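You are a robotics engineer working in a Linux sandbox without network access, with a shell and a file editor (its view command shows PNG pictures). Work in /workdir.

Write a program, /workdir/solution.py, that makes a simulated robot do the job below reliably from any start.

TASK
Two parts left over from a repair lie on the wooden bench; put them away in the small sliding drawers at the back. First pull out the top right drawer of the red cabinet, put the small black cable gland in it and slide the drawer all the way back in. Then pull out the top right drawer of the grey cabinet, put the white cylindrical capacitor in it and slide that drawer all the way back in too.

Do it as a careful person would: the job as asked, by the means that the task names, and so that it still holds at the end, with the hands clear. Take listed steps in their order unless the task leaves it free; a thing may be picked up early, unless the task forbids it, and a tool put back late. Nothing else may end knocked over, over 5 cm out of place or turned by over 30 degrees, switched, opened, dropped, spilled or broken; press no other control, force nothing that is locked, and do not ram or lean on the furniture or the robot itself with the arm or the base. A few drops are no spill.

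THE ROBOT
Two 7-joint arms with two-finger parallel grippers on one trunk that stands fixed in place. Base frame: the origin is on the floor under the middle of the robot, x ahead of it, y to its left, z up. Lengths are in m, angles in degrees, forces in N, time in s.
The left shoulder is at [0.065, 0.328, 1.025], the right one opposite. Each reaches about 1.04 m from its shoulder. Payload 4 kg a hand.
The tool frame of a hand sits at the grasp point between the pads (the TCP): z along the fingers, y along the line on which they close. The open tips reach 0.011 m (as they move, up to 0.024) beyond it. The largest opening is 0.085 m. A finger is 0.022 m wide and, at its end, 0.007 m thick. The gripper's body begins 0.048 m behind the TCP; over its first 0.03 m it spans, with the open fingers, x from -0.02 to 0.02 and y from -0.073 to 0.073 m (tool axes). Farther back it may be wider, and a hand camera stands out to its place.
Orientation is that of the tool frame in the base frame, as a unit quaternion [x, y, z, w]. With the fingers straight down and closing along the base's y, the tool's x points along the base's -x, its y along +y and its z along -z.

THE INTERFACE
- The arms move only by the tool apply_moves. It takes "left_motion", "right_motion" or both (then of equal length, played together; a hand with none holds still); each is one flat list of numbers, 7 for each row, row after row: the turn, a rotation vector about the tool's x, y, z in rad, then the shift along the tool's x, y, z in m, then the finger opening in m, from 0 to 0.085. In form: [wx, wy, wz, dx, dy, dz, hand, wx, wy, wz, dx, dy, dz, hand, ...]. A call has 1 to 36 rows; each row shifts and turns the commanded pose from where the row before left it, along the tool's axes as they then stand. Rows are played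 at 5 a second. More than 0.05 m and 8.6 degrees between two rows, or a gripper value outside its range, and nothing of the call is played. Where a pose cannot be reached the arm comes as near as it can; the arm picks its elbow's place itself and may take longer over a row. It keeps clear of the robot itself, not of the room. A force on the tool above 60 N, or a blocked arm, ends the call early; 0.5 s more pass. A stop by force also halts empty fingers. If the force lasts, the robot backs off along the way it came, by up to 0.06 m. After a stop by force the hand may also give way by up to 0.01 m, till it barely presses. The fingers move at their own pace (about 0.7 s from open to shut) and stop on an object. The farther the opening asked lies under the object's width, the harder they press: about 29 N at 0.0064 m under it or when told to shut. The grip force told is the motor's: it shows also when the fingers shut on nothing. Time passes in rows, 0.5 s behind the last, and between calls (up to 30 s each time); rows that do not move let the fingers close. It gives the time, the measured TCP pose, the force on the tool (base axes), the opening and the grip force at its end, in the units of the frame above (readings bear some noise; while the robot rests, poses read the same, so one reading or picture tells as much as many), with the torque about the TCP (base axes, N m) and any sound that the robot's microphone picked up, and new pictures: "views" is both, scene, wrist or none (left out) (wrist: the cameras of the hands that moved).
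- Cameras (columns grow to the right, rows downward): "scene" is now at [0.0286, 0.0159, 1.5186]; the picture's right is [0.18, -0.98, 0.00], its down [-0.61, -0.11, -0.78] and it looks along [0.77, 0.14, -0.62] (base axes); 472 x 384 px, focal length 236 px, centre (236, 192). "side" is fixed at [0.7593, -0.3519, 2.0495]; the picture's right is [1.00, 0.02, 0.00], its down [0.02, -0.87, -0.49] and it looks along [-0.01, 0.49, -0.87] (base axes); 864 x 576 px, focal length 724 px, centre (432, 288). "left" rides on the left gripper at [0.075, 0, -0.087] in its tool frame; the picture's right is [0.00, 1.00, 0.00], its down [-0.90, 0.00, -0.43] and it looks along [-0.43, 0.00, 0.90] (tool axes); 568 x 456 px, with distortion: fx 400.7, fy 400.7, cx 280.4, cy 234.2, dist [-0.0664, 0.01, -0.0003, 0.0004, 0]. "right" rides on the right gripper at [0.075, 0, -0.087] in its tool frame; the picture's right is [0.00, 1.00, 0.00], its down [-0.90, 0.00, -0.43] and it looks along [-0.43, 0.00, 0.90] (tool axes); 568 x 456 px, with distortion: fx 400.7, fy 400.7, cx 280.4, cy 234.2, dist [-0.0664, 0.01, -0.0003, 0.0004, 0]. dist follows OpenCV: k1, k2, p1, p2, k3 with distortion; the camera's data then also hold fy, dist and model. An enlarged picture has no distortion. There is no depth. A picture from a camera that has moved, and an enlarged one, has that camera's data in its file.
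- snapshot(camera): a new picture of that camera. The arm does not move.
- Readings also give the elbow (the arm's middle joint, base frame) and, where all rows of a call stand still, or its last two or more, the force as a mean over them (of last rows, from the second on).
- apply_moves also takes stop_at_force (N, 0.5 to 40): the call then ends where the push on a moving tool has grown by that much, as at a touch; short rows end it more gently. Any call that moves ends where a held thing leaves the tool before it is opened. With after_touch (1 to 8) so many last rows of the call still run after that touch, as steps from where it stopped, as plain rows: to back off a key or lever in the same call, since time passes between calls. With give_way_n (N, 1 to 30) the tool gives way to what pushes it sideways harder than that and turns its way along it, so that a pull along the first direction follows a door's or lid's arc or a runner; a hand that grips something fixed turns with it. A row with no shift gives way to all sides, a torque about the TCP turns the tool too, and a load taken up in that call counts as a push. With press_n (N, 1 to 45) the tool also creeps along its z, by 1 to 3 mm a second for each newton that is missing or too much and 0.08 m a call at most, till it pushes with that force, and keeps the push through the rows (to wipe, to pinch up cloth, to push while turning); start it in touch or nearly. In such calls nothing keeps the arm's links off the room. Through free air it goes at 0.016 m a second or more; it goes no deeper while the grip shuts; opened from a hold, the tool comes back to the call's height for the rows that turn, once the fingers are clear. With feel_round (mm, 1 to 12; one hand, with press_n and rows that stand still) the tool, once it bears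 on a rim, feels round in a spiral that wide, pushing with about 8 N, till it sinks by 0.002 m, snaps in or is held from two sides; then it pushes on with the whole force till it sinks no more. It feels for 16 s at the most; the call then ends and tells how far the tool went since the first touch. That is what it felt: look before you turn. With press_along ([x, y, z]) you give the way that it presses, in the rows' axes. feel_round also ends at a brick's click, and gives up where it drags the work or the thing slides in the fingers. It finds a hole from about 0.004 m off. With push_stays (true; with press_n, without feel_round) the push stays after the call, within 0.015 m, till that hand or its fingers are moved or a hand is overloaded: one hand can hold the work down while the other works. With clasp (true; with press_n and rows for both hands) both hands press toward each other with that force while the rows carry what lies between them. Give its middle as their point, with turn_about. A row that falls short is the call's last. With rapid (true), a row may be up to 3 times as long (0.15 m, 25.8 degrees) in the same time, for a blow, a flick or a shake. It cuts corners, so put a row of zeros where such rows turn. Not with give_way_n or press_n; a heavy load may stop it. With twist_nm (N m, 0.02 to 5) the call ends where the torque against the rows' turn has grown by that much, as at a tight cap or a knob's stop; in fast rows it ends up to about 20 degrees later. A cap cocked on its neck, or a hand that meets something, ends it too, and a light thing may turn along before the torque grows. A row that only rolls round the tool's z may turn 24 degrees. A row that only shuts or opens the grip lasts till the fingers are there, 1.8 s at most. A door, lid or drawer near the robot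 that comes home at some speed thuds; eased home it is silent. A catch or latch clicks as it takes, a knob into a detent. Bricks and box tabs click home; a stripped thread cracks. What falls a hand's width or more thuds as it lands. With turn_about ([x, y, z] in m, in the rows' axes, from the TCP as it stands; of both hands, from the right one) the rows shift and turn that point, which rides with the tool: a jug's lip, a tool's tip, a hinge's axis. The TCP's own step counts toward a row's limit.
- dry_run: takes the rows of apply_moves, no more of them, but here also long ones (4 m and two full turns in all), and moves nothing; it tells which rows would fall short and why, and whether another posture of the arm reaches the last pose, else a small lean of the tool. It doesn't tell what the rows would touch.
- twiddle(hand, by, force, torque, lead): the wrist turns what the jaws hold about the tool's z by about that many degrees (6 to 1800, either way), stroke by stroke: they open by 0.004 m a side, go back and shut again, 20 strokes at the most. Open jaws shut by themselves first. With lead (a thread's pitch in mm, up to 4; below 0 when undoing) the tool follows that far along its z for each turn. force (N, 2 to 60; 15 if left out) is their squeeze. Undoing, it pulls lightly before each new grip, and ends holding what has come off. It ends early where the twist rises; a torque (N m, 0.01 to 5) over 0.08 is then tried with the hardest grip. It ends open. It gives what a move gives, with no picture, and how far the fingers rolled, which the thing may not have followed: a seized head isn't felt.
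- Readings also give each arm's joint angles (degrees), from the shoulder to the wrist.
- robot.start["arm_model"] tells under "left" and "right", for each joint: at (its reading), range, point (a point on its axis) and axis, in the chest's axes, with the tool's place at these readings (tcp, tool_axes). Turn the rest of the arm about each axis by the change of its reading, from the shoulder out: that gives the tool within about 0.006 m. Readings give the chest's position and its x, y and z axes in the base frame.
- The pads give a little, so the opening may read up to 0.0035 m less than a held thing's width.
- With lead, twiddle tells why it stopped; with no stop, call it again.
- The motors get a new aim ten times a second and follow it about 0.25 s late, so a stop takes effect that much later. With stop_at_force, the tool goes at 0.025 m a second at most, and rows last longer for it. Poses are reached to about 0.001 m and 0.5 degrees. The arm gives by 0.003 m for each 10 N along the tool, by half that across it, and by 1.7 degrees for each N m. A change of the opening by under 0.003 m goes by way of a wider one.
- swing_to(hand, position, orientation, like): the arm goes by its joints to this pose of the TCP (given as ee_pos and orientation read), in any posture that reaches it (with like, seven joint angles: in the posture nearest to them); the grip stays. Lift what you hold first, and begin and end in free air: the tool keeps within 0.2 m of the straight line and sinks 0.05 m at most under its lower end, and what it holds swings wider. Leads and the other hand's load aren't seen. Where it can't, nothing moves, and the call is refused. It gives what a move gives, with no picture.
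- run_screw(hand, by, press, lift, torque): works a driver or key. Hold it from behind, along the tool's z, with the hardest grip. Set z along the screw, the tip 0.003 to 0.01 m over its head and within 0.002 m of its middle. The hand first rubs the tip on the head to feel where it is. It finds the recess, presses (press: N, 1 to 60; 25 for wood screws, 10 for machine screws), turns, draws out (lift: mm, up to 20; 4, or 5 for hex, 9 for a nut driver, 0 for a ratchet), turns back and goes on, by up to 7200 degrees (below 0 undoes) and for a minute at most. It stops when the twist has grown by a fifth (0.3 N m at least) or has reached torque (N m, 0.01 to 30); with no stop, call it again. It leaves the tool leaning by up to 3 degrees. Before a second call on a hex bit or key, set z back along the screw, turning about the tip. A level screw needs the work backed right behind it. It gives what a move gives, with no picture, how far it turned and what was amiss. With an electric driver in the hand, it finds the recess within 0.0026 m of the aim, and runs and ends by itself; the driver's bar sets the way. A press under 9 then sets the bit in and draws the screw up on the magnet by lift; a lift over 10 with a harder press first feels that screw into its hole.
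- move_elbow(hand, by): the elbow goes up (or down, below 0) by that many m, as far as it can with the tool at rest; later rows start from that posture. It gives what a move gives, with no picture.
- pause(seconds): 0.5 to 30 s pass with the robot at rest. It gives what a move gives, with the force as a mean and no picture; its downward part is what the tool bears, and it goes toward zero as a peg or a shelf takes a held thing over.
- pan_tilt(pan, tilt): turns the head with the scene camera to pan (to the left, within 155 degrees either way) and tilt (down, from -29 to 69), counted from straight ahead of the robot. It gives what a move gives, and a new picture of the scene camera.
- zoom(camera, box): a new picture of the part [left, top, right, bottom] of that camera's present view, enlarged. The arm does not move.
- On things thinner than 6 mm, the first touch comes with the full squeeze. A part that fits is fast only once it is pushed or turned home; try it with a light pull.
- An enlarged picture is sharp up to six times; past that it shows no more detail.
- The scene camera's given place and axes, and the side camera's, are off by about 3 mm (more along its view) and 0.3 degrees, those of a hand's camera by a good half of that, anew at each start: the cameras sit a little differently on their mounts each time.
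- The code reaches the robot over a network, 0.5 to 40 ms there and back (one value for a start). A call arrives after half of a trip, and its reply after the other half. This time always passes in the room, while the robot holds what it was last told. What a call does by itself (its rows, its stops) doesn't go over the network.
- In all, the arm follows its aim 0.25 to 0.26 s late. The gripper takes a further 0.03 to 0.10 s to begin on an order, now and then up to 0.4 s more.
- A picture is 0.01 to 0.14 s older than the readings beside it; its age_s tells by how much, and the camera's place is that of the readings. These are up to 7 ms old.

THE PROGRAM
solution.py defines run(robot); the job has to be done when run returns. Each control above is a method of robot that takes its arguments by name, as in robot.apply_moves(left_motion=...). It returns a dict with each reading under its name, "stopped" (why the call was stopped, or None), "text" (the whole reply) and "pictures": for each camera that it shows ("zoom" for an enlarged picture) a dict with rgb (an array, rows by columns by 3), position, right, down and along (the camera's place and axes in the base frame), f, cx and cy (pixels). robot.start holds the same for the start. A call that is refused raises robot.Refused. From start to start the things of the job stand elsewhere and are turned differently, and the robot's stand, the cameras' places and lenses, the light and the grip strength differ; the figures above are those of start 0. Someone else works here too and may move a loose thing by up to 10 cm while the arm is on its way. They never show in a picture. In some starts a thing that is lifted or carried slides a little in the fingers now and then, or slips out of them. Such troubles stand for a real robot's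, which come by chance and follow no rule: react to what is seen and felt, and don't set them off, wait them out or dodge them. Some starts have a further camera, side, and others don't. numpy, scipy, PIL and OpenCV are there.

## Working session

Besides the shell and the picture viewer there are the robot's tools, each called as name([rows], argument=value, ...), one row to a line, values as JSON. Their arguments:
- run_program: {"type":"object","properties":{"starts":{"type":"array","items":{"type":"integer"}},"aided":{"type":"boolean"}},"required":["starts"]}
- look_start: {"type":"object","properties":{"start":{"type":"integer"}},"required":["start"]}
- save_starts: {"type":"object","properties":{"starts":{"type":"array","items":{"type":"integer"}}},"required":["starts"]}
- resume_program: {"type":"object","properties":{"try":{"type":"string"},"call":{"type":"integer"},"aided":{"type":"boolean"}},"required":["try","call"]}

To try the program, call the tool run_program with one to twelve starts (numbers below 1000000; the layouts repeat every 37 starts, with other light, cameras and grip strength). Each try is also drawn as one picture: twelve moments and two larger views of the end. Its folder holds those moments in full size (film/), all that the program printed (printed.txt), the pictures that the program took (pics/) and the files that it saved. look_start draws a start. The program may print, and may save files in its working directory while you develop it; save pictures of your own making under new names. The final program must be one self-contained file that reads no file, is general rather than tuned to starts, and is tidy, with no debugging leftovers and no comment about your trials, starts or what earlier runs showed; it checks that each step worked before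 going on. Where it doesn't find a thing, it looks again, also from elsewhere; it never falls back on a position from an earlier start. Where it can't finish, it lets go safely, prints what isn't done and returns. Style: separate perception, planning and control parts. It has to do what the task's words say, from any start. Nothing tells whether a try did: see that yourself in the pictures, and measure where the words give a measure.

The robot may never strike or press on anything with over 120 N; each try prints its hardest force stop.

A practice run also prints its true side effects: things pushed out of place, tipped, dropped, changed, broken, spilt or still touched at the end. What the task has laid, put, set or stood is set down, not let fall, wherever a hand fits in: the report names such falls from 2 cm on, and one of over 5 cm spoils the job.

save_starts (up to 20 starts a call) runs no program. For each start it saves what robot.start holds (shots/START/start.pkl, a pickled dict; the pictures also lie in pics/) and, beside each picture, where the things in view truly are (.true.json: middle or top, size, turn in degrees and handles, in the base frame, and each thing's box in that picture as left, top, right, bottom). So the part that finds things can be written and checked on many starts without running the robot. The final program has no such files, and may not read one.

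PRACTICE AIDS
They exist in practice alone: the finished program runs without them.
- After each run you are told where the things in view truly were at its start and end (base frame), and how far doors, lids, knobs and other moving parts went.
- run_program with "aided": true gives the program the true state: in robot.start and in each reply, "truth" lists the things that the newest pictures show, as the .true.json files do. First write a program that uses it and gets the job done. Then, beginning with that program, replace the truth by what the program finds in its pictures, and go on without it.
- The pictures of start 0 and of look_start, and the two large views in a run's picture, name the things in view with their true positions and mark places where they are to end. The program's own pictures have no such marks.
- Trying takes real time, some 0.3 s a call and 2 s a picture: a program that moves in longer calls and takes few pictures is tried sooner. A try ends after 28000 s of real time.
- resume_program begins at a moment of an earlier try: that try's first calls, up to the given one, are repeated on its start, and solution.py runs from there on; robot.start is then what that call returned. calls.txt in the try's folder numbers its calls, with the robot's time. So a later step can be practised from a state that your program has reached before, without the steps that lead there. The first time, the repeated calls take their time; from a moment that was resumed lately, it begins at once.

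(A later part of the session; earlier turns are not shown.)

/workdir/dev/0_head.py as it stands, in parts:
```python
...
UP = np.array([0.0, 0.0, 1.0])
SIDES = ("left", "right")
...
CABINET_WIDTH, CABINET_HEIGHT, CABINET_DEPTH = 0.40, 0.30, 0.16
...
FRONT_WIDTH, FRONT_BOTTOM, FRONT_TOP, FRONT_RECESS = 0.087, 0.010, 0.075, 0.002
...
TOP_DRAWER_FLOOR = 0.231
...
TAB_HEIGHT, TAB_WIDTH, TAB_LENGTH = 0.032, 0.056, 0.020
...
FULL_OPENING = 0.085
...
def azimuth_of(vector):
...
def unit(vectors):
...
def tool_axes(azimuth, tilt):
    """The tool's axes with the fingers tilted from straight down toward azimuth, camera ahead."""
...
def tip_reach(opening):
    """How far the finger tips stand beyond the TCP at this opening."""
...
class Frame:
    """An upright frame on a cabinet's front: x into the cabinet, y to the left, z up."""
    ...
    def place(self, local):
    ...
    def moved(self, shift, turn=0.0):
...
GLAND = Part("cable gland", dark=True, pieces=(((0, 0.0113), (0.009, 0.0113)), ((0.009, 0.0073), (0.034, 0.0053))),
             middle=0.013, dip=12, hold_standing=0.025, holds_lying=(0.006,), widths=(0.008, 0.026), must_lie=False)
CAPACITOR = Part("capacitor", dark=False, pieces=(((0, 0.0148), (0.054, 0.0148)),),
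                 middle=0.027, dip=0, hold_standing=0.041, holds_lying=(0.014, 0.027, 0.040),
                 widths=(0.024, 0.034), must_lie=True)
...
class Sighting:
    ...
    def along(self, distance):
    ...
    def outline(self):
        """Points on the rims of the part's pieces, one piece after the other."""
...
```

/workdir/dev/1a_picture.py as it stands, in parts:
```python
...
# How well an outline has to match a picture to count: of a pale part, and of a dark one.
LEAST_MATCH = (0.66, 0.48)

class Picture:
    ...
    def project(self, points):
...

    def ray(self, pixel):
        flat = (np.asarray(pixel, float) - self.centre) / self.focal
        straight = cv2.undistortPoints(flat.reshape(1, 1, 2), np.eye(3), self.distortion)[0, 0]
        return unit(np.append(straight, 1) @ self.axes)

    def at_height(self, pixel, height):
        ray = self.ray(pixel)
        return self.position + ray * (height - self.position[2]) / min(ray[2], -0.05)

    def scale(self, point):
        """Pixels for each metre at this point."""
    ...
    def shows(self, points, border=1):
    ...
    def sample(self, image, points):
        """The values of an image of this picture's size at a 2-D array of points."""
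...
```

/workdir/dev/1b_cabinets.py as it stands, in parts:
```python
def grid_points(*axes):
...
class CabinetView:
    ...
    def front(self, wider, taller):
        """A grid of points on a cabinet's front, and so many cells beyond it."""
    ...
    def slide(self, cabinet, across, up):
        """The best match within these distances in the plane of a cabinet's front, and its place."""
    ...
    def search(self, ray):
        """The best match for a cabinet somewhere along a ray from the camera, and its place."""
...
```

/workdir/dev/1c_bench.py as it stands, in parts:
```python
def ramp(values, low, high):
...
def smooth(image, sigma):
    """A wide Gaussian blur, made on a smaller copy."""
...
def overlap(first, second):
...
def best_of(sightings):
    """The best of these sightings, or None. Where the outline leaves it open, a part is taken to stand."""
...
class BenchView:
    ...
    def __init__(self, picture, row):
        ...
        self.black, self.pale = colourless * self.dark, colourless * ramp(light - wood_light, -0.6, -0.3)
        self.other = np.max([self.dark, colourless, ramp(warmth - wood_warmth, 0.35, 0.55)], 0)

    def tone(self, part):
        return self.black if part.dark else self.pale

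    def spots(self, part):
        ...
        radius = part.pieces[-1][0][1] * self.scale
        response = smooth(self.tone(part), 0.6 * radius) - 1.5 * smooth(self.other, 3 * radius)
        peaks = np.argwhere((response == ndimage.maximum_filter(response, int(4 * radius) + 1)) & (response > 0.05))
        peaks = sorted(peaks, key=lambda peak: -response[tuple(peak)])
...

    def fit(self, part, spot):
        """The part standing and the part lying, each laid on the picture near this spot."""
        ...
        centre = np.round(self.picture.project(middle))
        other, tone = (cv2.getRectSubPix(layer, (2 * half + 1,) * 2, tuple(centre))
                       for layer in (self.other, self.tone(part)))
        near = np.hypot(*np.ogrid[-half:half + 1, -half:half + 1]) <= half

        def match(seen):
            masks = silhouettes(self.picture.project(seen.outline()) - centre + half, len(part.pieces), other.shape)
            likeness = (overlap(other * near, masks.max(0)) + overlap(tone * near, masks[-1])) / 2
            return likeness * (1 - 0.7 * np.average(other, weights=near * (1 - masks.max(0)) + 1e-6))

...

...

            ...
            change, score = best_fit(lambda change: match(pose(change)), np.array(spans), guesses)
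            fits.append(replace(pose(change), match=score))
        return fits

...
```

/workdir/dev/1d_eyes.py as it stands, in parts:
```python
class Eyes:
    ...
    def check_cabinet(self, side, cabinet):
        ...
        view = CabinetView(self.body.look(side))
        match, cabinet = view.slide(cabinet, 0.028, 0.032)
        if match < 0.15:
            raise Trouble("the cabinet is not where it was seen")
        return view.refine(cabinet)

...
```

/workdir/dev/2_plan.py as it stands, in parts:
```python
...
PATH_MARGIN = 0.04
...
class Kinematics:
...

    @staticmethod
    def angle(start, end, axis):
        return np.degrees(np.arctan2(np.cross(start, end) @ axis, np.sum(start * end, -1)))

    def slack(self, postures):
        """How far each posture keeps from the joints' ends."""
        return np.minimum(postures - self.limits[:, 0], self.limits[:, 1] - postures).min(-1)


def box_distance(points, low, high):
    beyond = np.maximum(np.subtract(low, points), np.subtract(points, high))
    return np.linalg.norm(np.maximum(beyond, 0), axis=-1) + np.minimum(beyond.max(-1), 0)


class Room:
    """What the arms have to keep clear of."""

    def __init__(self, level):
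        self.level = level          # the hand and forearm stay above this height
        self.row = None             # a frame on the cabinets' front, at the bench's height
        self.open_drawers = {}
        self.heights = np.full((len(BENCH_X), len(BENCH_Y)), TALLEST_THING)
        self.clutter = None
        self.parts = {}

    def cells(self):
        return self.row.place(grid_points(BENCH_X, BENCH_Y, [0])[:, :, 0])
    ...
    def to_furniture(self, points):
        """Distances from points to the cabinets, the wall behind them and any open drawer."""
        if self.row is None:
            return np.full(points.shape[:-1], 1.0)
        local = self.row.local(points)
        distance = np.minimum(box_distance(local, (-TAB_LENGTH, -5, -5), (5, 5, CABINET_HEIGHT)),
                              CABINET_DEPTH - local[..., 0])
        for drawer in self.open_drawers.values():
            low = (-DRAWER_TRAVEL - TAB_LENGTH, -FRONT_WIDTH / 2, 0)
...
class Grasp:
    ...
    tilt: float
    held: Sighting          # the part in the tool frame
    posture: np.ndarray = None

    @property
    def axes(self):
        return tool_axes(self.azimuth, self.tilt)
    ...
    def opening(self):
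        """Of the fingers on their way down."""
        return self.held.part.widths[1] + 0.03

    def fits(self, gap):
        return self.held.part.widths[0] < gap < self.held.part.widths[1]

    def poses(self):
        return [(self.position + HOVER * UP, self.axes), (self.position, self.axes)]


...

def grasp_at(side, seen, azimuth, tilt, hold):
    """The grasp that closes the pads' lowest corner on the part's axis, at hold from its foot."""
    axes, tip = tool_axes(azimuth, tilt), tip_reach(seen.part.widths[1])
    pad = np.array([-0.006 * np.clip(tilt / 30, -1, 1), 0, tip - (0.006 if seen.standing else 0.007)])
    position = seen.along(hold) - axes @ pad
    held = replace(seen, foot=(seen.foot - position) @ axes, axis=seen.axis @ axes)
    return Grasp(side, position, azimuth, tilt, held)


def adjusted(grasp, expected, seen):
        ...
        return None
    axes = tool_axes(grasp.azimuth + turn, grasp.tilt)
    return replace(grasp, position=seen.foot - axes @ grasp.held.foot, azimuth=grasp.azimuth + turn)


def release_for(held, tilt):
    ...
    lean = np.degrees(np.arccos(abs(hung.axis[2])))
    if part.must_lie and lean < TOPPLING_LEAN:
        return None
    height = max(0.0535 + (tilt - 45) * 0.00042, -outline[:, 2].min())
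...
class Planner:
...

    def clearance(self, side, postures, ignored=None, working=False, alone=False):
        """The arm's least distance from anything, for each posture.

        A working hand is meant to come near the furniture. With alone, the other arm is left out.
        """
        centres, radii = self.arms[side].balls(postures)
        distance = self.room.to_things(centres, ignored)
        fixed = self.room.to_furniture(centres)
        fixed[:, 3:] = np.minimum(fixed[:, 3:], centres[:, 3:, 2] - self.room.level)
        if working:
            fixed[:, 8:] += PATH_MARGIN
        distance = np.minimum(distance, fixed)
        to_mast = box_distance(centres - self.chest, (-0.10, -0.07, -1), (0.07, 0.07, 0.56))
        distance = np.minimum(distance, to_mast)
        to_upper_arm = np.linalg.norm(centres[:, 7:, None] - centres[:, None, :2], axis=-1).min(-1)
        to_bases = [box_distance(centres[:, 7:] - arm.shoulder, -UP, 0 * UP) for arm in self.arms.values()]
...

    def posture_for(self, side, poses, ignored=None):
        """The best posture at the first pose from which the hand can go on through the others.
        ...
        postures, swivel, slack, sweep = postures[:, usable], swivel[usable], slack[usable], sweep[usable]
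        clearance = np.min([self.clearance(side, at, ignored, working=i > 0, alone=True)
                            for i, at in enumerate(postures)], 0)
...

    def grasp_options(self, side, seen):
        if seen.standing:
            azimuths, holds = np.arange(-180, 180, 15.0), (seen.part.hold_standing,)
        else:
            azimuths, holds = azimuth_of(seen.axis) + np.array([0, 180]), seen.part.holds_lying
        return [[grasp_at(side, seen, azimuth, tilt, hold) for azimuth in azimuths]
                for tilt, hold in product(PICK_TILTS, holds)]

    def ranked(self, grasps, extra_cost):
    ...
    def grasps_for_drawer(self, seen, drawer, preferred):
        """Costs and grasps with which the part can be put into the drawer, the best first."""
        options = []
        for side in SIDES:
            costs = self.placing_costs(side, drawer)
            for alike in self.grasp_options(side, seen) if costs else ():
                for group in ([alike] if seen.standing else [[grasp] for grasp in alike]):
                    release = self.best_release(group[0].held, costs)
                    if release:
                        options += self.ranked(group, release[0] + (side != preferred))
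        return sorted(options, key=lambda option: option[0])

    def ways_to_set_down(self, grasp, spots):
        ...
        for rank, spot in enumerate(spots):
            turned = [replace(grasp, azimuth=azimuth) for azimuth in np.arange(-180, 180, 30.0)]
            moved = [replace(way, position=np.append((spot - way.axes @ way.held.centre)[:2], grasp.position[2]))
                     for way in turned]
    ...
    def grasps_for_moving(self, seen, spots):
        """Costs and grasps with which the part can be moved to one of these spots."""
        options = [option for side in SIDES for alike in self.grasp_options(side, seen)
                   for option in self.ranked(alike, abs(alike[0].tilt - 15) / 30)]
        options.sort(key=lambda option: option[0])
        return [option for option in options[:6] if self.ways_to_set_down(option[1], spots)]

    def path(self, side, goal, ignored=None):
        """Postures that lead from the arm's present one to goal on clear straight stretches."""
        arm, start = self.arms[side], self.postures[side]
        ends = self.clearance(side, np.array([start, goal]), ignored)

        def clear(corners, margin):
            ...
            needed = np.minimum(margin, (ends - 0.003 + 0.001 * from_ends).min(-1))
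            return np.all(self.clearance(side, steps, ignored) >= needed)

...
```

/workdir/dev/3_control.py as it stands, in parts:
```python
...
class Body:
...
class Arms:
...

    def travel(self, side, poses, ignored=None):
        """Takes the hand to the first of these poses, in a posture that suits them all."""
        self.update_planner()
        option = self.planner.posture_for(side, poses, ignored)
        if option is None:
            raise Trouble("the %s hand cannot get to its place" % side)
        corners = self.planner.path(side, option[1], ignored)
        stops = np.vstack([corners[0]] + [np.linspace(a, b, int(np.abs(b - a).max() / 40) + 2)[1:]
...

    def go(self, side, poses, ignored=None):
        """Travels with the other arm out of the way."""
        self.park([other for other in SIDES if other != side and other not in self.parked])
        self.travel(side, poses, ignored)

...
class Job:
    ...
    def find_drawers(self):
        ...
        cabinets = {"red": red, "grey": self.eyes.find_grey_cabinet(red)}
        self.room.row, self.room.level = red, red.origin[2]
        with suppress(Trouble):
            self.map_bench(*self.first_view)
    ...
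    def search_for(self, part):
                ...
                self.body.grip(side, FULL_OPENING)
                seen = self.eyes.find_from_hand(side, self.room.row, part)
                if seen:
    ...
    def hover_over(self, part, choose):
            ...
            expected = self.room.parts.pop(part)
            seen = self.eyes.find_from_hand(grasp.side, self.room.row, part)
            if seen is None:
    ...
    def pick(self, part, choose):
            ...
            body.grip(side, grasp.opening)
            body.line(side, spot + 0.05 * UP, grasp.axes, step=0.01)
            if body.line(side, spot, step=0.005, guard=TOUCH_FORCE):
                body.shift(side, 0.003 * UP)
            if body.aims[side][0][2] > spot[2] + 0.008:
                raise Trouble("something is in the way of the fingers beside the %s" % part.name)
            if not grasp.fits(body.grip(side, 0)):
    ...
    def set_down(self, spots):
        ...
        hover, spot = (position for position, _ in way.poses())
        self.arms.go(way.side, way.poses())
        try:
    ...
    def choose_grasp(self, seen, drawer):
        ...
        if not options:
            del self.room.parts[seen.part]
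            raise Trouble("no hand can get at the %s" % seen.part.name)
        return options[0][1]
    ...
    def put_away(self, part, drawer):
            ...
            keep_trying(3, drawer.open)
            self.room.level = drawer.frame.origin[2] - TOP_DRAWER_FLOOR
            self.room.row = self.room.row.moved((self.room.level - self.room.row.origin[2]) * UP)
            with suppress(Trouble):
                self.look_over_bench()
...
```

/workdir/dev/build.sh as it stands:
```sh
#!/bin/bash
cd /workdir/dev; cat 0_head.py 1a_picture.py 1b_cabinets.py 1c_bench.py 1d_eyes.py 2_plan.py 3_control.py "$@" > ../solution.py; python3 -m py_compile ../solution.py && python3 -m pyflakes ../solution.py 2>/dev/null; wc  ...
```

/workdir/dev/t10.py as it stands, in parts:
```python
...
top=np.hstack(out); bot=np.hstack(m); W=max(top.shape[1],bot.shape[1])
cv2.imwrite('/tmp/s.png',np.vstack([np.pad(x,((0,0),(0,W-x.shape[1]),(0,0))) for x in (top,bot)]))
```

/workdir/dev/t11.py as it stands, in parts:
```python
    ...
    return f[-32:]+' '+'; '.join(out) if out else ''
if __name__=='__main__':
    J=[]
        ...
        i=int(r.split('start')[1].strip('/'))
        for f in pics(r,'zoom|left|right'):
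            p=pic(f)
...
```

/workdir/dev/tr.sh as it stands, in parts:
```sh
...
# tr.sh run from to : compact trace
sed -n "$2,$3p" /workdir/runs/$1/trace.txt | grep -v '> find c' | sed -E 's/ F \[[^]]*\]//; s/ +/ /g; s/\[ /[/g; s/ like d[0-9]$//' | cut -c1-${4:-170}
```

```bash
cd /workdir/dev; python3 - <<'E'
def edit(f, *pairs):
    s=open(f).read()
    for a,b in pairs:
        assert s.count(a)==1,(f,a,s.count(a))
        s=s.replace(a,b)
    open(f,'w').write(s)
open('ed.py','w').write('''def edit(f, *pairs):
    s=open(f).read()
    for a,b in pairs:
        assert s.count(a)==1,(f,a,s.count(a))
        s=s.replace(a,b)
    open(f,'w').write(s)
''')
edit('1d_eyes.py',('''        match, cabinet = view.slide(cabinet, 0.028, 0.032)
        if match < 0.15:
''','''        match, cabinet = max((view.slide(cabinet.moved((depth, 0, 0)), 0.028, 0.024)
                              for depth in np.linspace(-0.036, 0.036, 13)), key=lambda found: found[0])
        if match < 0.2:
'''))
edit('1a_picture.py',('''    def ray(self, pixel):
        flat = (np.asarray(pixel, float) - self.centre) / self.focal
        straight = cv2.undistortPoints(flat.reshape(1, 1, 2), np.eye(3), self.distortion)[0, 0]
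        return unit(np.append(straight, 1) @ self.axes)

    def at_height(self, pixel, height):
        ray = self.ray(pixel)
        return self.position + ray * (height - self.position[2]) / min(ray[2], -0.05)
''','''    def ray(self, pixels):
        flat = (np.asarray(pixels, float) - self.centre) / self.focal
        straight = cv2.undistortPoints(flat.reshape(-1, 1, 2), np.eye(3), self.distortion).reshape(flat.shape)
        return unit(straight @ self.axes[:2] + self.axes[2])

    def at_height(self, pixels, height):
        ray = self.ray(pixels)
        return self.position + ray * (height - self.position[2]) / np.minimum(ray[..., 2:], -0.05)
'''))
edit('1c_bench.py',('''        self.other = np.max([self.dark, colourless, ramp(warmth - wood_warmth, 0.35, 0.55)], 0)
''','''        self.other = np.max([self.dark, colourless, ramp(warmth - wood_warmth, 0.35, 0.55)], 0)
        pixels = grid_points(range(picture.height), range(picture.width))[..., ::-1]
        self.before_cabinets = np.float32(row.local(picture.at_height(pixels, self.level))[..., 0] < -0.006)
'''),
('''        response = smooth(self.tone(part), 0.6 * radius) - 1.5 * smooth(self.other, 3 * radius)
''','''        response = (smooth(self.tone(part) * self.before_cabinets, 0.6 * radius)
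                    - 1.5 * smooth(self.other * self.before_cabinets, 3 * radius))
'''),
('''        other, tone = (cv2.getRectSubPix(layer, (2 * half + 1,) * 2, tuple(centre))
                       for layer in (self.other, self.tone(part)))
        near = np.hypot(*np.ogrid[-half:half + 1, -half:half + 1]) <= half
''','''        other, tone, counts = (cv2.getRectSubPix(layer, (2 * half + 1,) * 2, tuple(centre))
                               for layer in (self.other, self.tone(part), self.before_cabinets))
        near = counts * (np.hypot(*np.ogrid[-half:half + 1, -half:half + 1]) <= half)
'''),
('''            likeness = (overlap(other * near, masks.max(0)) + overlap(tone * near, masks[-1])) / 2
''','''            masks *= 0.3 + 0.7 * counts
            likeness = (overlap(other * near, masks.max(0)) + overlap(tone * near, masks[-1])) / 2
'''))
edit('2_plan.py',
('''        self.level = level          # the hand and forearm stay above this height
        self.row = None             # a frame on the cabinets' front, at the bench's height
''','''        self.level = level          # the hand and forearm stay above this height
        self.row = None             # a frame at the foot of the cabinets' front, as the head sees it
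        self.front = None           # the same, as well as it is known
'''),
('''    def cells(self):''','''    def set_front(self, front):
        self.front, self.level = front, front.origin[2]

    def cells(self):'''),
('''        if self.row is None:
            return np.full(points.shape[:-1], 1.0)
        local = self.row.local(points)
        distance = np.minimum(box_distance(local, (-TAB_LENGTH, -5, -5), (5, 5, CABINET_HEIGHT)),
                              CABINET_DEPTH - local[..., 0])
''','''        if self.front is None:
            return np.full(points.shape[:-1], 1.0)
        local = self.front.local(points)
        tabs = box_distance(local, (-TAB_LENGTH, -5, FRONT_BOTTOM + TAB_HEIGHT), (5, 5, CABINET_HEIGHT))
        fronts = box_distance(local, (0, -5, -5), (5, 5, CABINET_HEIGHT))
        distance = np.min([tabs, fronts, CABINET_DEPTH - local[..., 0]], 0)
'''),
('''    held: Sighting          # the part in the tool frame
    posture: np.ndarray = None
''','''    held: Sighting          # the part in the tool frame
    widths: tuple           # least and greatest opening at which it is properly held
    slanted: bool = False   # the hand comes in along its fingers, not from above
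    posture: np.ndarray = None
'''),
('''        return self.held.part.widths[1] + 0.03

    def fits(self, gap):
        return self.held.part.widths[0] < gap < self.held.part.widths[1]

    def poses(self):
        return [(self.position + HOVER * UP, self.axes), (self.position, self.axes)]
''','''        return min(self.widths[1] + 0.03, FULL_OPENING)

    def fits(self, gap):
        return self.widths[0] < gap < self.widths[1]

    def short_by(self, distance):
        return self.position + distance * (-self.axes[:, 2] if self.slanted else UP)

    def poses(self):
        return [(self.short_by(HOVER), self.axes), (self.position, self.axes)]
'''),
('''def grasp_at(side, seen, azimuth, tilt, hold):
    """The grasp that closes the pads' lowest corner on the part's axis, at hold from its foot."""
    axes, tip = tool_axes(azimuth, tilt), tip_reach(seen.part.widths[1])
    pad = np.array([-0.006 * np.clip(tilt / 30, -1, 1), 0, tip - (0.006 if seen.standing else 0.007)])
    position = seen.along(hold) - axes @ pad
    held = replace(seen, foot=(seen.foot - position) @ axes, axis=seen.axis @ axes)
    return Grasp(side, position, azimuth, tilt, held)
''','''def grasp_at(side, seen, azimuth, tilt, hold, skew=0):
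    """The grasp that closes the pads' lowest corner on the part's axis, at hold from its foot.

    With skew, the hand comes turned by that much more, and the closing fingers turn the part along.
    """
    part, axes = seen.part, tool_axes(azimuth, tilt)
    by_its_ends = abs(seen.axis @ axes[:, 1]) > 0.7
    widths = (part.length - 0.008, part.length + 0.012) if by_its_ends else part.widths
    pad = np.array([-0.006 * np.clip(tilt / 30, -1, 1), 0, tip_reach(widths[1]) - (0.006 if seen.standing else 0.007)])
    held = replace(seen, foot=pad - hold * seen.axis @ axes, axis=seen.axis @ axes)
    return Grasp(side, seen.along(hold) - tool_axes(azimuth + skew, tilt) @ pad, azimuth + skew, tilt, held, widths)
'''),
('''    axes = tool_axes(grasp.azimuth + turn, grasp.tilt)
    return replace(grasp, position=seen.foot - axes @ grasp.held.foot, azimuth=grasp.azimuth + turn)
''','''    position = Frame(seen.centre, turn).place(grasp.position - expected.centre)
    return replace(grasp, position=position, azimuth=grasp.azimuth + turn)
'''),
('''    if part.must_lie and lean < TOPPLING_LEAN:
''','''    if abs(held.axis[1]) > 0.7 or part.must_lie and lean < TOPPLING_LEAN:
'''),
('''    def clearance(self, side, postures, ignored=None, working=False, alone=False):
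        """The arm's least distance from anything, for each posture.

        A working hand is meant to come near the furniture. With alone, the other arm is left out.
        """
        centres, radii = self.arms[side].balls(postures)
        distance = self.room.to_things(centres, ignored)
        fixed = self.room.to_furniture(centres)
        fixed[:, 3:] = np.minimum(fixed[:, 3:], centres[:, 3:, 2] - self.room.level)
        if working:
            fixed[:, 8:] += PATH_MARGIN
        distance = np.minimum(distance, fixed)
        to_mast = box_distance(centres - self.chest, (-0.10, -0.07, -1), (0.07, 0.07, 0.56))
        distance = np.minimum(distance, to_mast)
''','''    def clearance(self, side, postures, part=None, working=False, alone=False):
        """The arm's least distance from anything but the part that it goes for, for each posture.

        A working hand is meant to touch: the bench if it goes for a part, else a drawer.
        With alone, the other arm is left out.
        """
        centres, radii = self.arms[side].balls(postures)
        to_furniture, to_bench = self.room.to_furniture(centres), centres[..., 2] - self.room.level
        to_bench[:, :3] = 1
        if working:
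            (to_bench if part else to_furniture)[:, 8:] = 1
        to_mast = box_distance(centres - self.chest, (-0.10, -0.07, -1), (0.07, 0.07, 0.56))
        distance = np.min([self.room.to_things(centres, part), to_furniture, to_bench, to_mast], 0)
'''),
('def posture_for(self, side, poses, ignored=None)','def posture_for(self, side, poses, part=None)'),
('self.clearance(side, at, ignored, working','self.clearance(side, at, part, working'),
('def path(self, side, goal, ignored=None)','def path(self, side, goal, part=None)'),
('np.array([start, goal]), ignored)','np.array([start, goal]), part)'),
('self.clearance(side, steps, ignored)','self.clearance(side, steps, part)'),
('''        row = self.room.row
        poses = [(row.place''','''        row = self.room.front
        poses = [(row.place'''),
('''    def grasp_options(self, side, seen):
        if seen.standing:
            azimuths, holds = np.arange(-180, 180, 15.0), (seen.part.hold_standing,)
        else:
            azimuths, holds = azimuth_of(seen.axis) + np.array([0, 180]), seen.part.holds_lying
        return [[grasp_at(side, seen, azimuth, tilt, hold) for azimuth in azimuths]
                for tilt, hold in product(PICK_TILTS, holds)]
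''','''    @staticmethod
    def grasp_options(side, seen):
        """The plain grasps of a part, in groups that hold it alike."""
        if seen.standing:
            return [[grasp_at(side, seen, azimuth, tilt, seen.part.hold_standing) for azimuth in range(-180, 180, 15)]
                    for tilt in PICK_TILTS]
        return [[grasp_at(side, seen, azimuth_of(seen.axis) + turn, tilt, hold)]
                for turn, tilt, hold in product((0, 180), PICK_TILTS, seen.part.holds_lying)]

    @staticmethod
    def awkward_grasps(side, seen):
        """Costs and grasps for a part with little room round it."""
        part = seen.part
        if seen.standing:
            ways = [(0, azimuth, part.hold_standing, 0) for azimuth in range(-180, 180, 15)]
        else:
            lengthwise = [(0, turn, hold) for turn in (0, 180) for hold in part.holds_lying]
            crosswise = [(1.5, turn, part.length / 2) for turn in (-90, 90)]
            ways = [(cost + abs(skew) / 40, azimuth_of(seen.axis) + turn, hold, skew)
                    for cost, turn, hold in lengthwise + crosswise for skew in (-36, -18, 0, 18, 36) if cost * abs(skew) < 30]
        return [(1 + cost, replace(grasp_at(side, seen, azimuth, tilt, hold, skew), slanted=True))
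                for cost, azimuth, hold, skew in ways for tilt in (15, 35, 55)]
'''),
('''            for alike in self.grasp_options(side, seen) if costs else ():
                for group in ([alike] if seen.standing else [[grasp] for grasp in alike]):
                    release = self.best_release(group[0].held, costs)
                    if release:
                        options += self.ranked(group, release[0] + (side != preferred))
''','''            for alike in self.grasp_options(side, seen):
                release = self.best_release(alike[0].held, costs)
                if release:
                    options += self.ranked(alike, release[0] + (side != preferred))
'''),
('''            turned = [replace(grasp, azimuth=azimuth) for azimuth in np.arange(-180, 180, 30.0)]
''','''            turned = [replace(grasp, azimuth=azimuth, slanted=False) for azimuth in range(-180, 180, 30)]
'''),
('''        options = [option for side in SIDES for alike in self.grasp_options(side, seen)
                   for option in self.ranked(alike, abs(alike[0].tilt - 15) / 30)]
        options.sort''','''        options = []
        for side in SIDES:
            for alike in self.grasp_options(side, seen):
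                options += self.ranked(alike, abs(alike[0].tilt - 15) / 30)
            for cost, grasp in self.awkward_grasps(side, seen):
                options += self.ranked([grasp], cost)
        options.sort'''),
)
edit('3_control.py',
('def travel(self, side, poses, ignored=None)','def travel(self, side, poses, part=None)'),
('posture_for(side, poses, ignored)','posture_for(side, poses, part)'),
('path(side, option[1], ignored)','path(side, option[1], part)'),
('''    def go(self, side, poses, ignored=None):''','''    def go(self, side, poses, part=None):'''),
('self.travel(side, poses, ignored)','self.travel(side, poses, part)'),
('''        self.room.row, self.room.level = red, red.origin[2]
''','''        self.room.row = red
        self.room.set_front(red)
'''),
('''seen = self.eyes.find_from_hand(side, self.room.row, part)''','''seen = self.eyes.find_from_hand(side, self.room.front, part)'''),
('''find_from_hand(grasp.side, self.room.row, part)''','''find_from_hand(grasp.side, self.room.front, part)'''),
('''            body.line(side, spot + 0.05 * UP, grasp.axes, step=0.01)
            if body.line(side, spot, step=0.005, guard=TOUCH_FORCE):
                body.shift(side, 0.003 * UP)
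            if body.aims[side][0][2] > spot[2] + 0.008:
''','''            body.line(side, grasp.short_by(0.06), grasp.axes, step=0.01)
            if body.line(side, spot, step=0.005, guard=TOUCH_FORCE):
                body.shift(side, grasp.short_by(0.003) - spot)
            if np.linalg.norm(body.aims[side][0] - spot) > 0.009:
'''),
('self.arms.go(way.side, way.poses())','self.arms.go(way.side, way.poses(), way.held.part)'),
('''            self.room.level = drawer.frame.origin[2] - TOP_DRAWER_FLOOR
            self.room.row = self.room.row.moved((self.room.level - self.room.row.origin[2]) * UP)
''','''            self.room.set_front(drawer.frame.moved(-TOP_DRAWER_FLOOR * UP))
'''),
)
E
./build.sh trace.py; python3 t11.py ../data/010_start{4,17,3,22} | grep -E 'cab\*|cap\*|0\.(4[6-9]|[5-9])' | cut -c1-150
```

```text
1567 ../solution.py
a/010_start17/pics/065_right.png cab* 0.75/0.41; cab 0.31/0.42; cab 0.31/0.41
ata/010_start3/pics/022_zoom.png cab 0.34/0.42; cab 0.36/0.42; cab 0.35/0.36; cap* 0.92/0.93; cap 0.40/0.43; cap 0.53/0.69
ata/010_start3/pics/023_zoom.png cab* 0.56/0.57; cap 0.26/0.36; cap 0.34/0.47
ata/010_start3/pics/024_zoom.png cab 0.33/0.38; cap 0.40/0.57; cap 0.36/0.55; cap 0.37/0.43
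ata/010_start3/pics/027_zoom.png cab 0.41/0.44; cab* 0.58/0.59; cap* 0.93/0.94
ata/010_start3/pics/029_zoom.png cab 0.34/0.35; cab 0.50/0.51; cap 0.33/0.51; cap 0.41/0.37
ata/010_start3/pics/032_zoom.png cab 0.47/0.73; cap 0.28/0.38
ta/010_start3/pics/063_right.png cab* 0.78/0.42; cab 0.27/0.37; cab 0.27/0.38
ata/010_start3/pics/100_zoom.png cab 0.33/0.39; cab 0.31/0.38; cab 0.35/0.36; cap* 0.92/0.94; cap 0.41/0.43; cap 0.54/0.72
ata/010_start3/pics/101_zoom.png cap 0.40/0.63
ata/010_start3/pics/102_zoom.png cab 0.49/0.51; cap 0.40/0.56; cap 0.35/0.54; cap 0.36/0.43
ata/010_start3/pics/104_zoom.png cab 0.38/0.40; cap* 0.93/0.94
ata/010_start3/pics/105_zoom.png cab 0.34/0.35; cab 0.36/0.43; cab 0.50/0.52; cap 0.33/0.48; cap 0.42/0.43
ata/010_start3/pics/106_zoom.png cab 0.48/0.73; cap 0.30/0.40
ata/010_start3/pics/136_left.png cab 0.32/0.39; cab 0.33/0.40; cap* 0.94/0.53
ta/010_start22/pics/021_zoom.png cab 0.40/0.47; cab 0.20/0.43; cab 0.20/0.40; cap 0.31/0.39; cap 0.32/0.44
ta/010_start22/pics/022_zoom.png cab* 0.64/0.63; cab 0.21/0.39; cab 0.25/0.48; cap* 0.61/0.83
ta/010_start22/pics/025_zoom.png cap 0.55/0.59
ta/010_start22/pics/026_zoom.png cab 0.42/0.42; cap 0.67/0.74; cap 0.39/0.45; cap 0.27/0.40
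ta/010_start22/pics/027_zoom.png cap* 0.95/0.71
ta/010_start22/pics/029_zoom.png cab 0.38/0.46
ta/010_start22/pics/030_zoom.png cab 0.30/0.48; cab 0.21/0.43; cab 0.40/0.48; cap 0.36/0.38; cap 0.30/0.39
ta/010_start22/pics/031_zoom.png cab 0.35/0.37; cab 0.34/0.36; cap 0.33/0.39; cap 0.52/0.49
ta/010_start22/pics/032_zoom.png cab* 0.58/0.58; cap* 0.95/0.71
a/010_start22/pics/067_right.png cab* 0.76/0.42; cab 0.28/0.37; cab 0.28/0.37
ta/010_start22/pics/104_zoom.png cab 0.40/0.47; cab 0.20/0.41; cab 0.20/0.43; cap 0.31/0.39; cap 0.34/0.47
ta/010_start22/pics/105_zoom.png cab 0.21/0.39; cab 0.25/0.48; cap* 0.61/0.83
ta/010_start22/pics/107_zoom.png cap 0.55/0.59
ta/010_start22/pics/108_zoom.png cab 0.42/0.42; cap 0.67/0.74; cap 0.39/0.45; cap 0.27/0.40
ta/010_start22/pics/109_zoom.png cap* 0.95/0.71
ta/010_start22/pics/111_zoom.png cab 0.30/0.48; cab 0.28/0.39; cab 0.21/0.43; cap 0.36/0.38; cap 0.29/0.36
ta/010_start22/pics/112_zoom.png cab 0.35/0.37; cab 0.34/0.36; cap 0.55/0.51; cap 0.32/0.43
ta/010_start22/pics/113_zoom.png cap* 0.95/0.71
```

```bash
cd /workdir/dev; cat > t13.py <<'E'
# contact sheet of true and false part candidates in tiles
from ds import *
from multiprocessing import Pool
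import pickle
def rowof(r):
    m=re.search(r'find_red_cabinet Frame \[([^]]*)\] yaw (\S+)',open(r+'/trace.txt').read())
    return Frame(np.array(m.group(1).split(),float),float(m.group(2)))
def tiles(r,first=True):
    out=[]
    for f in pics(r,'zoom|left|right'):
        if 'zoom' not in f:
            if first and out: break
            continue
        p=pic(f)
        if p.axes[2][2]<-.62 and abs(p.focal[0]/json.load(open(r+'/pics/000_scene.json'))['f']/ (p.width/472) -3)<.05: out.append(f)
    return out
def one(a):
    f,i,r=a; T=truth(i); v=BenchView(pic(f),rowof(r)); out=[]
    for part in (GLAND,CAPACITOR):
        for spot in v.spots(part)[:3]:
            fits=v.fit(part,spot); d=np.hypot(*(spot-T[part.name]['centre'])[:2]); b=best_of(fits)
            if not v.picture.shows(b.outline()).all(): continue
            if d<.035 or b.match>LEAST_MATCH[part.dark]-.03:
                c=v.picture.project(b.centre); h=int(.045*v.picture.scale(b.centre))
                im=cv2.resize(cv2.getRectSubPix(bgr(v.picture.rgb),(2*h,2*h),tuple(c)),(150,150),interpolation=cv2.INTER_CUBIC)
                cv2.putText(im,'%d %.2f/%.2f'%(i,fits[0].match,fits[1].match),(2,14),0,.5,(0,255,0) if d<.035 else (0,0,255),1)
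                out.append((part.name,d<.035,b.match+.12*b.standing,im,i))
    return out
if __name__=='__main__':
    J=[(f,int(r.split('start')[1].strip('/')),r) for r in sys.argv[1:] for f in tiles(r)]
    R=sum(Pool(2).map(one,J),[]); rows=[]
    for n in (GLAND.name,CAPACITOR.name):
        for t in (True,False):
            L=sorted([x for x in R if x[0]==n and x[1]==t],key=lambda x:x[2] if t else -x[2]); seen={}; 
            L=[x for x in L if seen.setdefault(x[4],[]).append(1) or len(seen[x[4]])<=(1 if t else 2)]
            print(n,t,' '.join('%d:%.2f'%(x[4],x[2]) for x in L)); L=[x[3] for x in L[:12]]
            rows.append(np.hstack(L+[np.zeros((150,150,3),np.uint8)]*(12-len(L))))
    cv2.imwrite('/tmp/s.png',np.vstack(rows))
E
python3 t13.py ../data/009_start0 ../data/010_start{4,17,3,22} ../data/008_start{6,20}
```

```text
cable gland True 6:0.64 4:0.64 3:0.69 22:0.75 20:0.76 0:0.77 17:0.78
cable gland False 3:0.62 17:0.61 6:0.59 20:0.58 17:0.58 20:0.57 4:0.51 6:0.50 4:0.49 22:0.48 0:0.48
capacitor True 4:1.02 3:1.05 20:1.05 6:1.06 22:1.07 17:1.09 0:1.09
capacitor False 17:0.65
```

View /tmp/s.png

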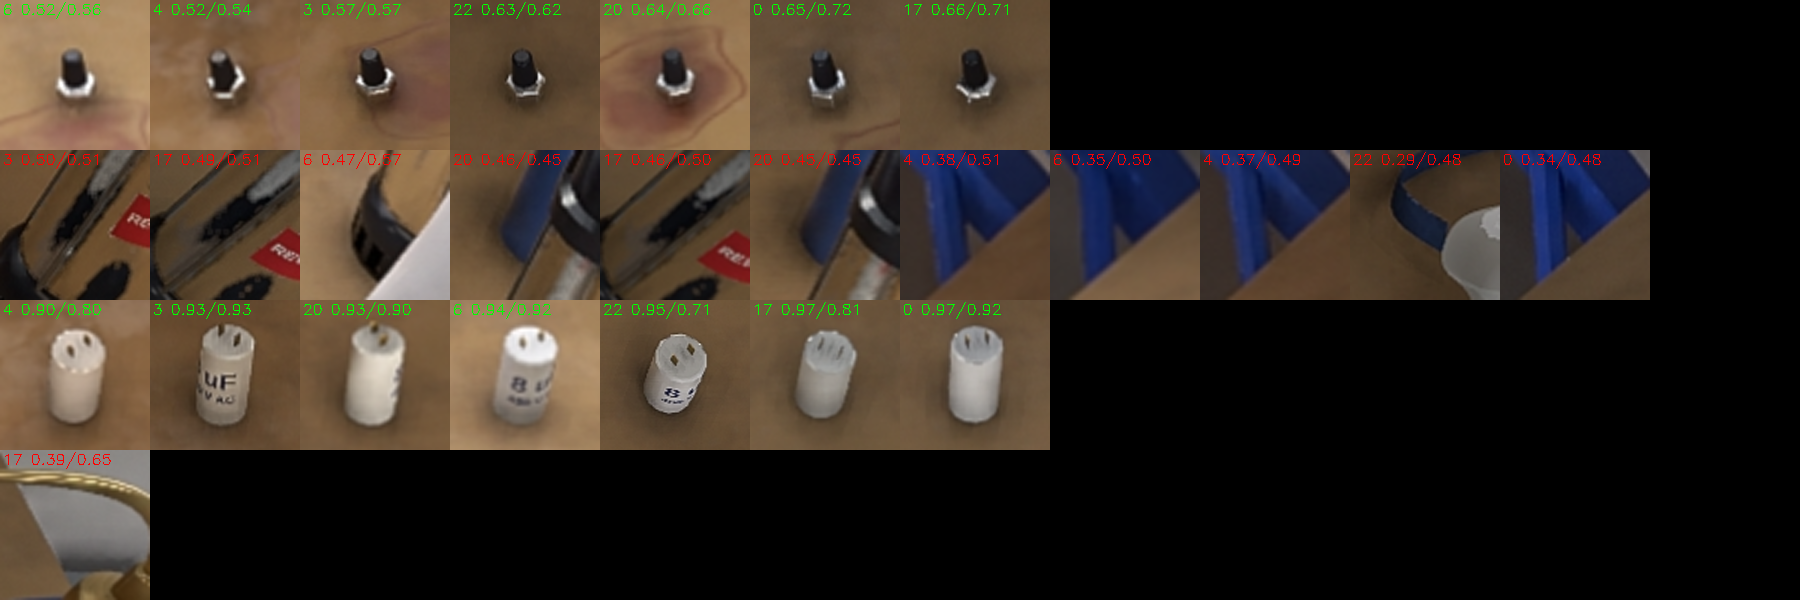

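```bash
cd /workdir/dev; python3 - <<'E'
from ed import edit
edit('1c_bench.py',
('''    def fit(self, part, spot):''','''    def crowding(self, seen):
        """The share of the ring round a sighting that is dark, as it is round a piece of a larger thing."""
        radii = (0.5 * seen.part.length + np.linspace(0.008, 0.03, 8))[:, None, None]
        turn = np.linspace(0, 2 * np.pi, 60, endpoint=False)[:, None]
        right, down, _ = self.picture.axes
        ring = seen.along(seen.part.length / 2) + radii * (np.cos(turn) * right + np.sin(turn) * down)
        return float(self.picture.sample(self.dark * self.before_cabinets, ring).mean())

    def fit(self, part, spot):'''),
('''            fits.append(replace(pose(change), match=score))''','''            fits.append(replace(pose(change), match=score - 0.6 * self.crowding(pose(change))))'''))
E
sed -i 's/LEAST_MATCH\[part.dark\]-.03/LEAST_MATCH[part.dark]-.12/' t13.py; python3 t13.py ../data/009_start0 ../data/010_start{4,17,3,22} ../data/008_start{6,20}; python3 t11.py ../data/010_start{4,17,3,22} ../data/009_start0 | grep -E 'right|left' | cut -c1-150
```

```text
cable gland True 6:0.64 4:0.64 3:0.69 22:0.75 20:0.76 0:0.77 17:0.78
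cable gland False 6:0.56 17:0.56 3:0.55 17:0.53 4:0.45 22:0.43 0:0.42 6:0.41
capacitor True 4:1.02 3:1.05 20:1.05 6:1.06 22:1.07 17:1.09 0:1.09
capacitor False 17:0.63
a/010_start17/pics/065_right.png cab* 0.75/0.41
ta/010_start3/pics/063_right.png cab* 0.78/0.42
ata/010_start3/pics/136_left.png cap* 0.94/0.53
a/010_start22/pics/067_right.png cab* 0.76/0.42
ta/009_start0/pics/064_right.png cab* 0.77/0.44; cap 0.38/0.49
ata/009_start0/pics/133_left.png cap* 0.95/0.60
```

```bash
cd /workdir/dev; python3 - <<'E'
from ed import edit
edit('1c_bench.py',('score - 0.6 * self.crowding','score - self.crowding'))
edit('1a_picture.py',('(0.66, 0.48)','(0.64, 0.43)'))
edit('3_control.py',('''            del self.room.parts[seen.part]
''','''            self.eyes.false_leads.append(self.room.parts.pop(seen.part).centre)
'''))
E
python3 t13.py ../data/009_start0 ../data/010_start{4,17,3,22} ../data/008_start{6,20}; ./build.sh trace.py
```

```text
cable gland True 6:0.64 4:0.64 3:0.69 22:0.75 20:0.76 0:0.77 17:0.78
cable gland False 6:0.55 17:0.53 17:0.51 3:0.50 22:0.45 22:0.45 4:0.44 4:0.43 0:0.39 6:0.35
capacitor True 4:1.02 3:1.05 20:1.05 6:1.06 22:1.07 17:1.09 0:1.09
capacitor False 22:0.65 17:0.62 3:0.52
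1575 ../solution.py
```

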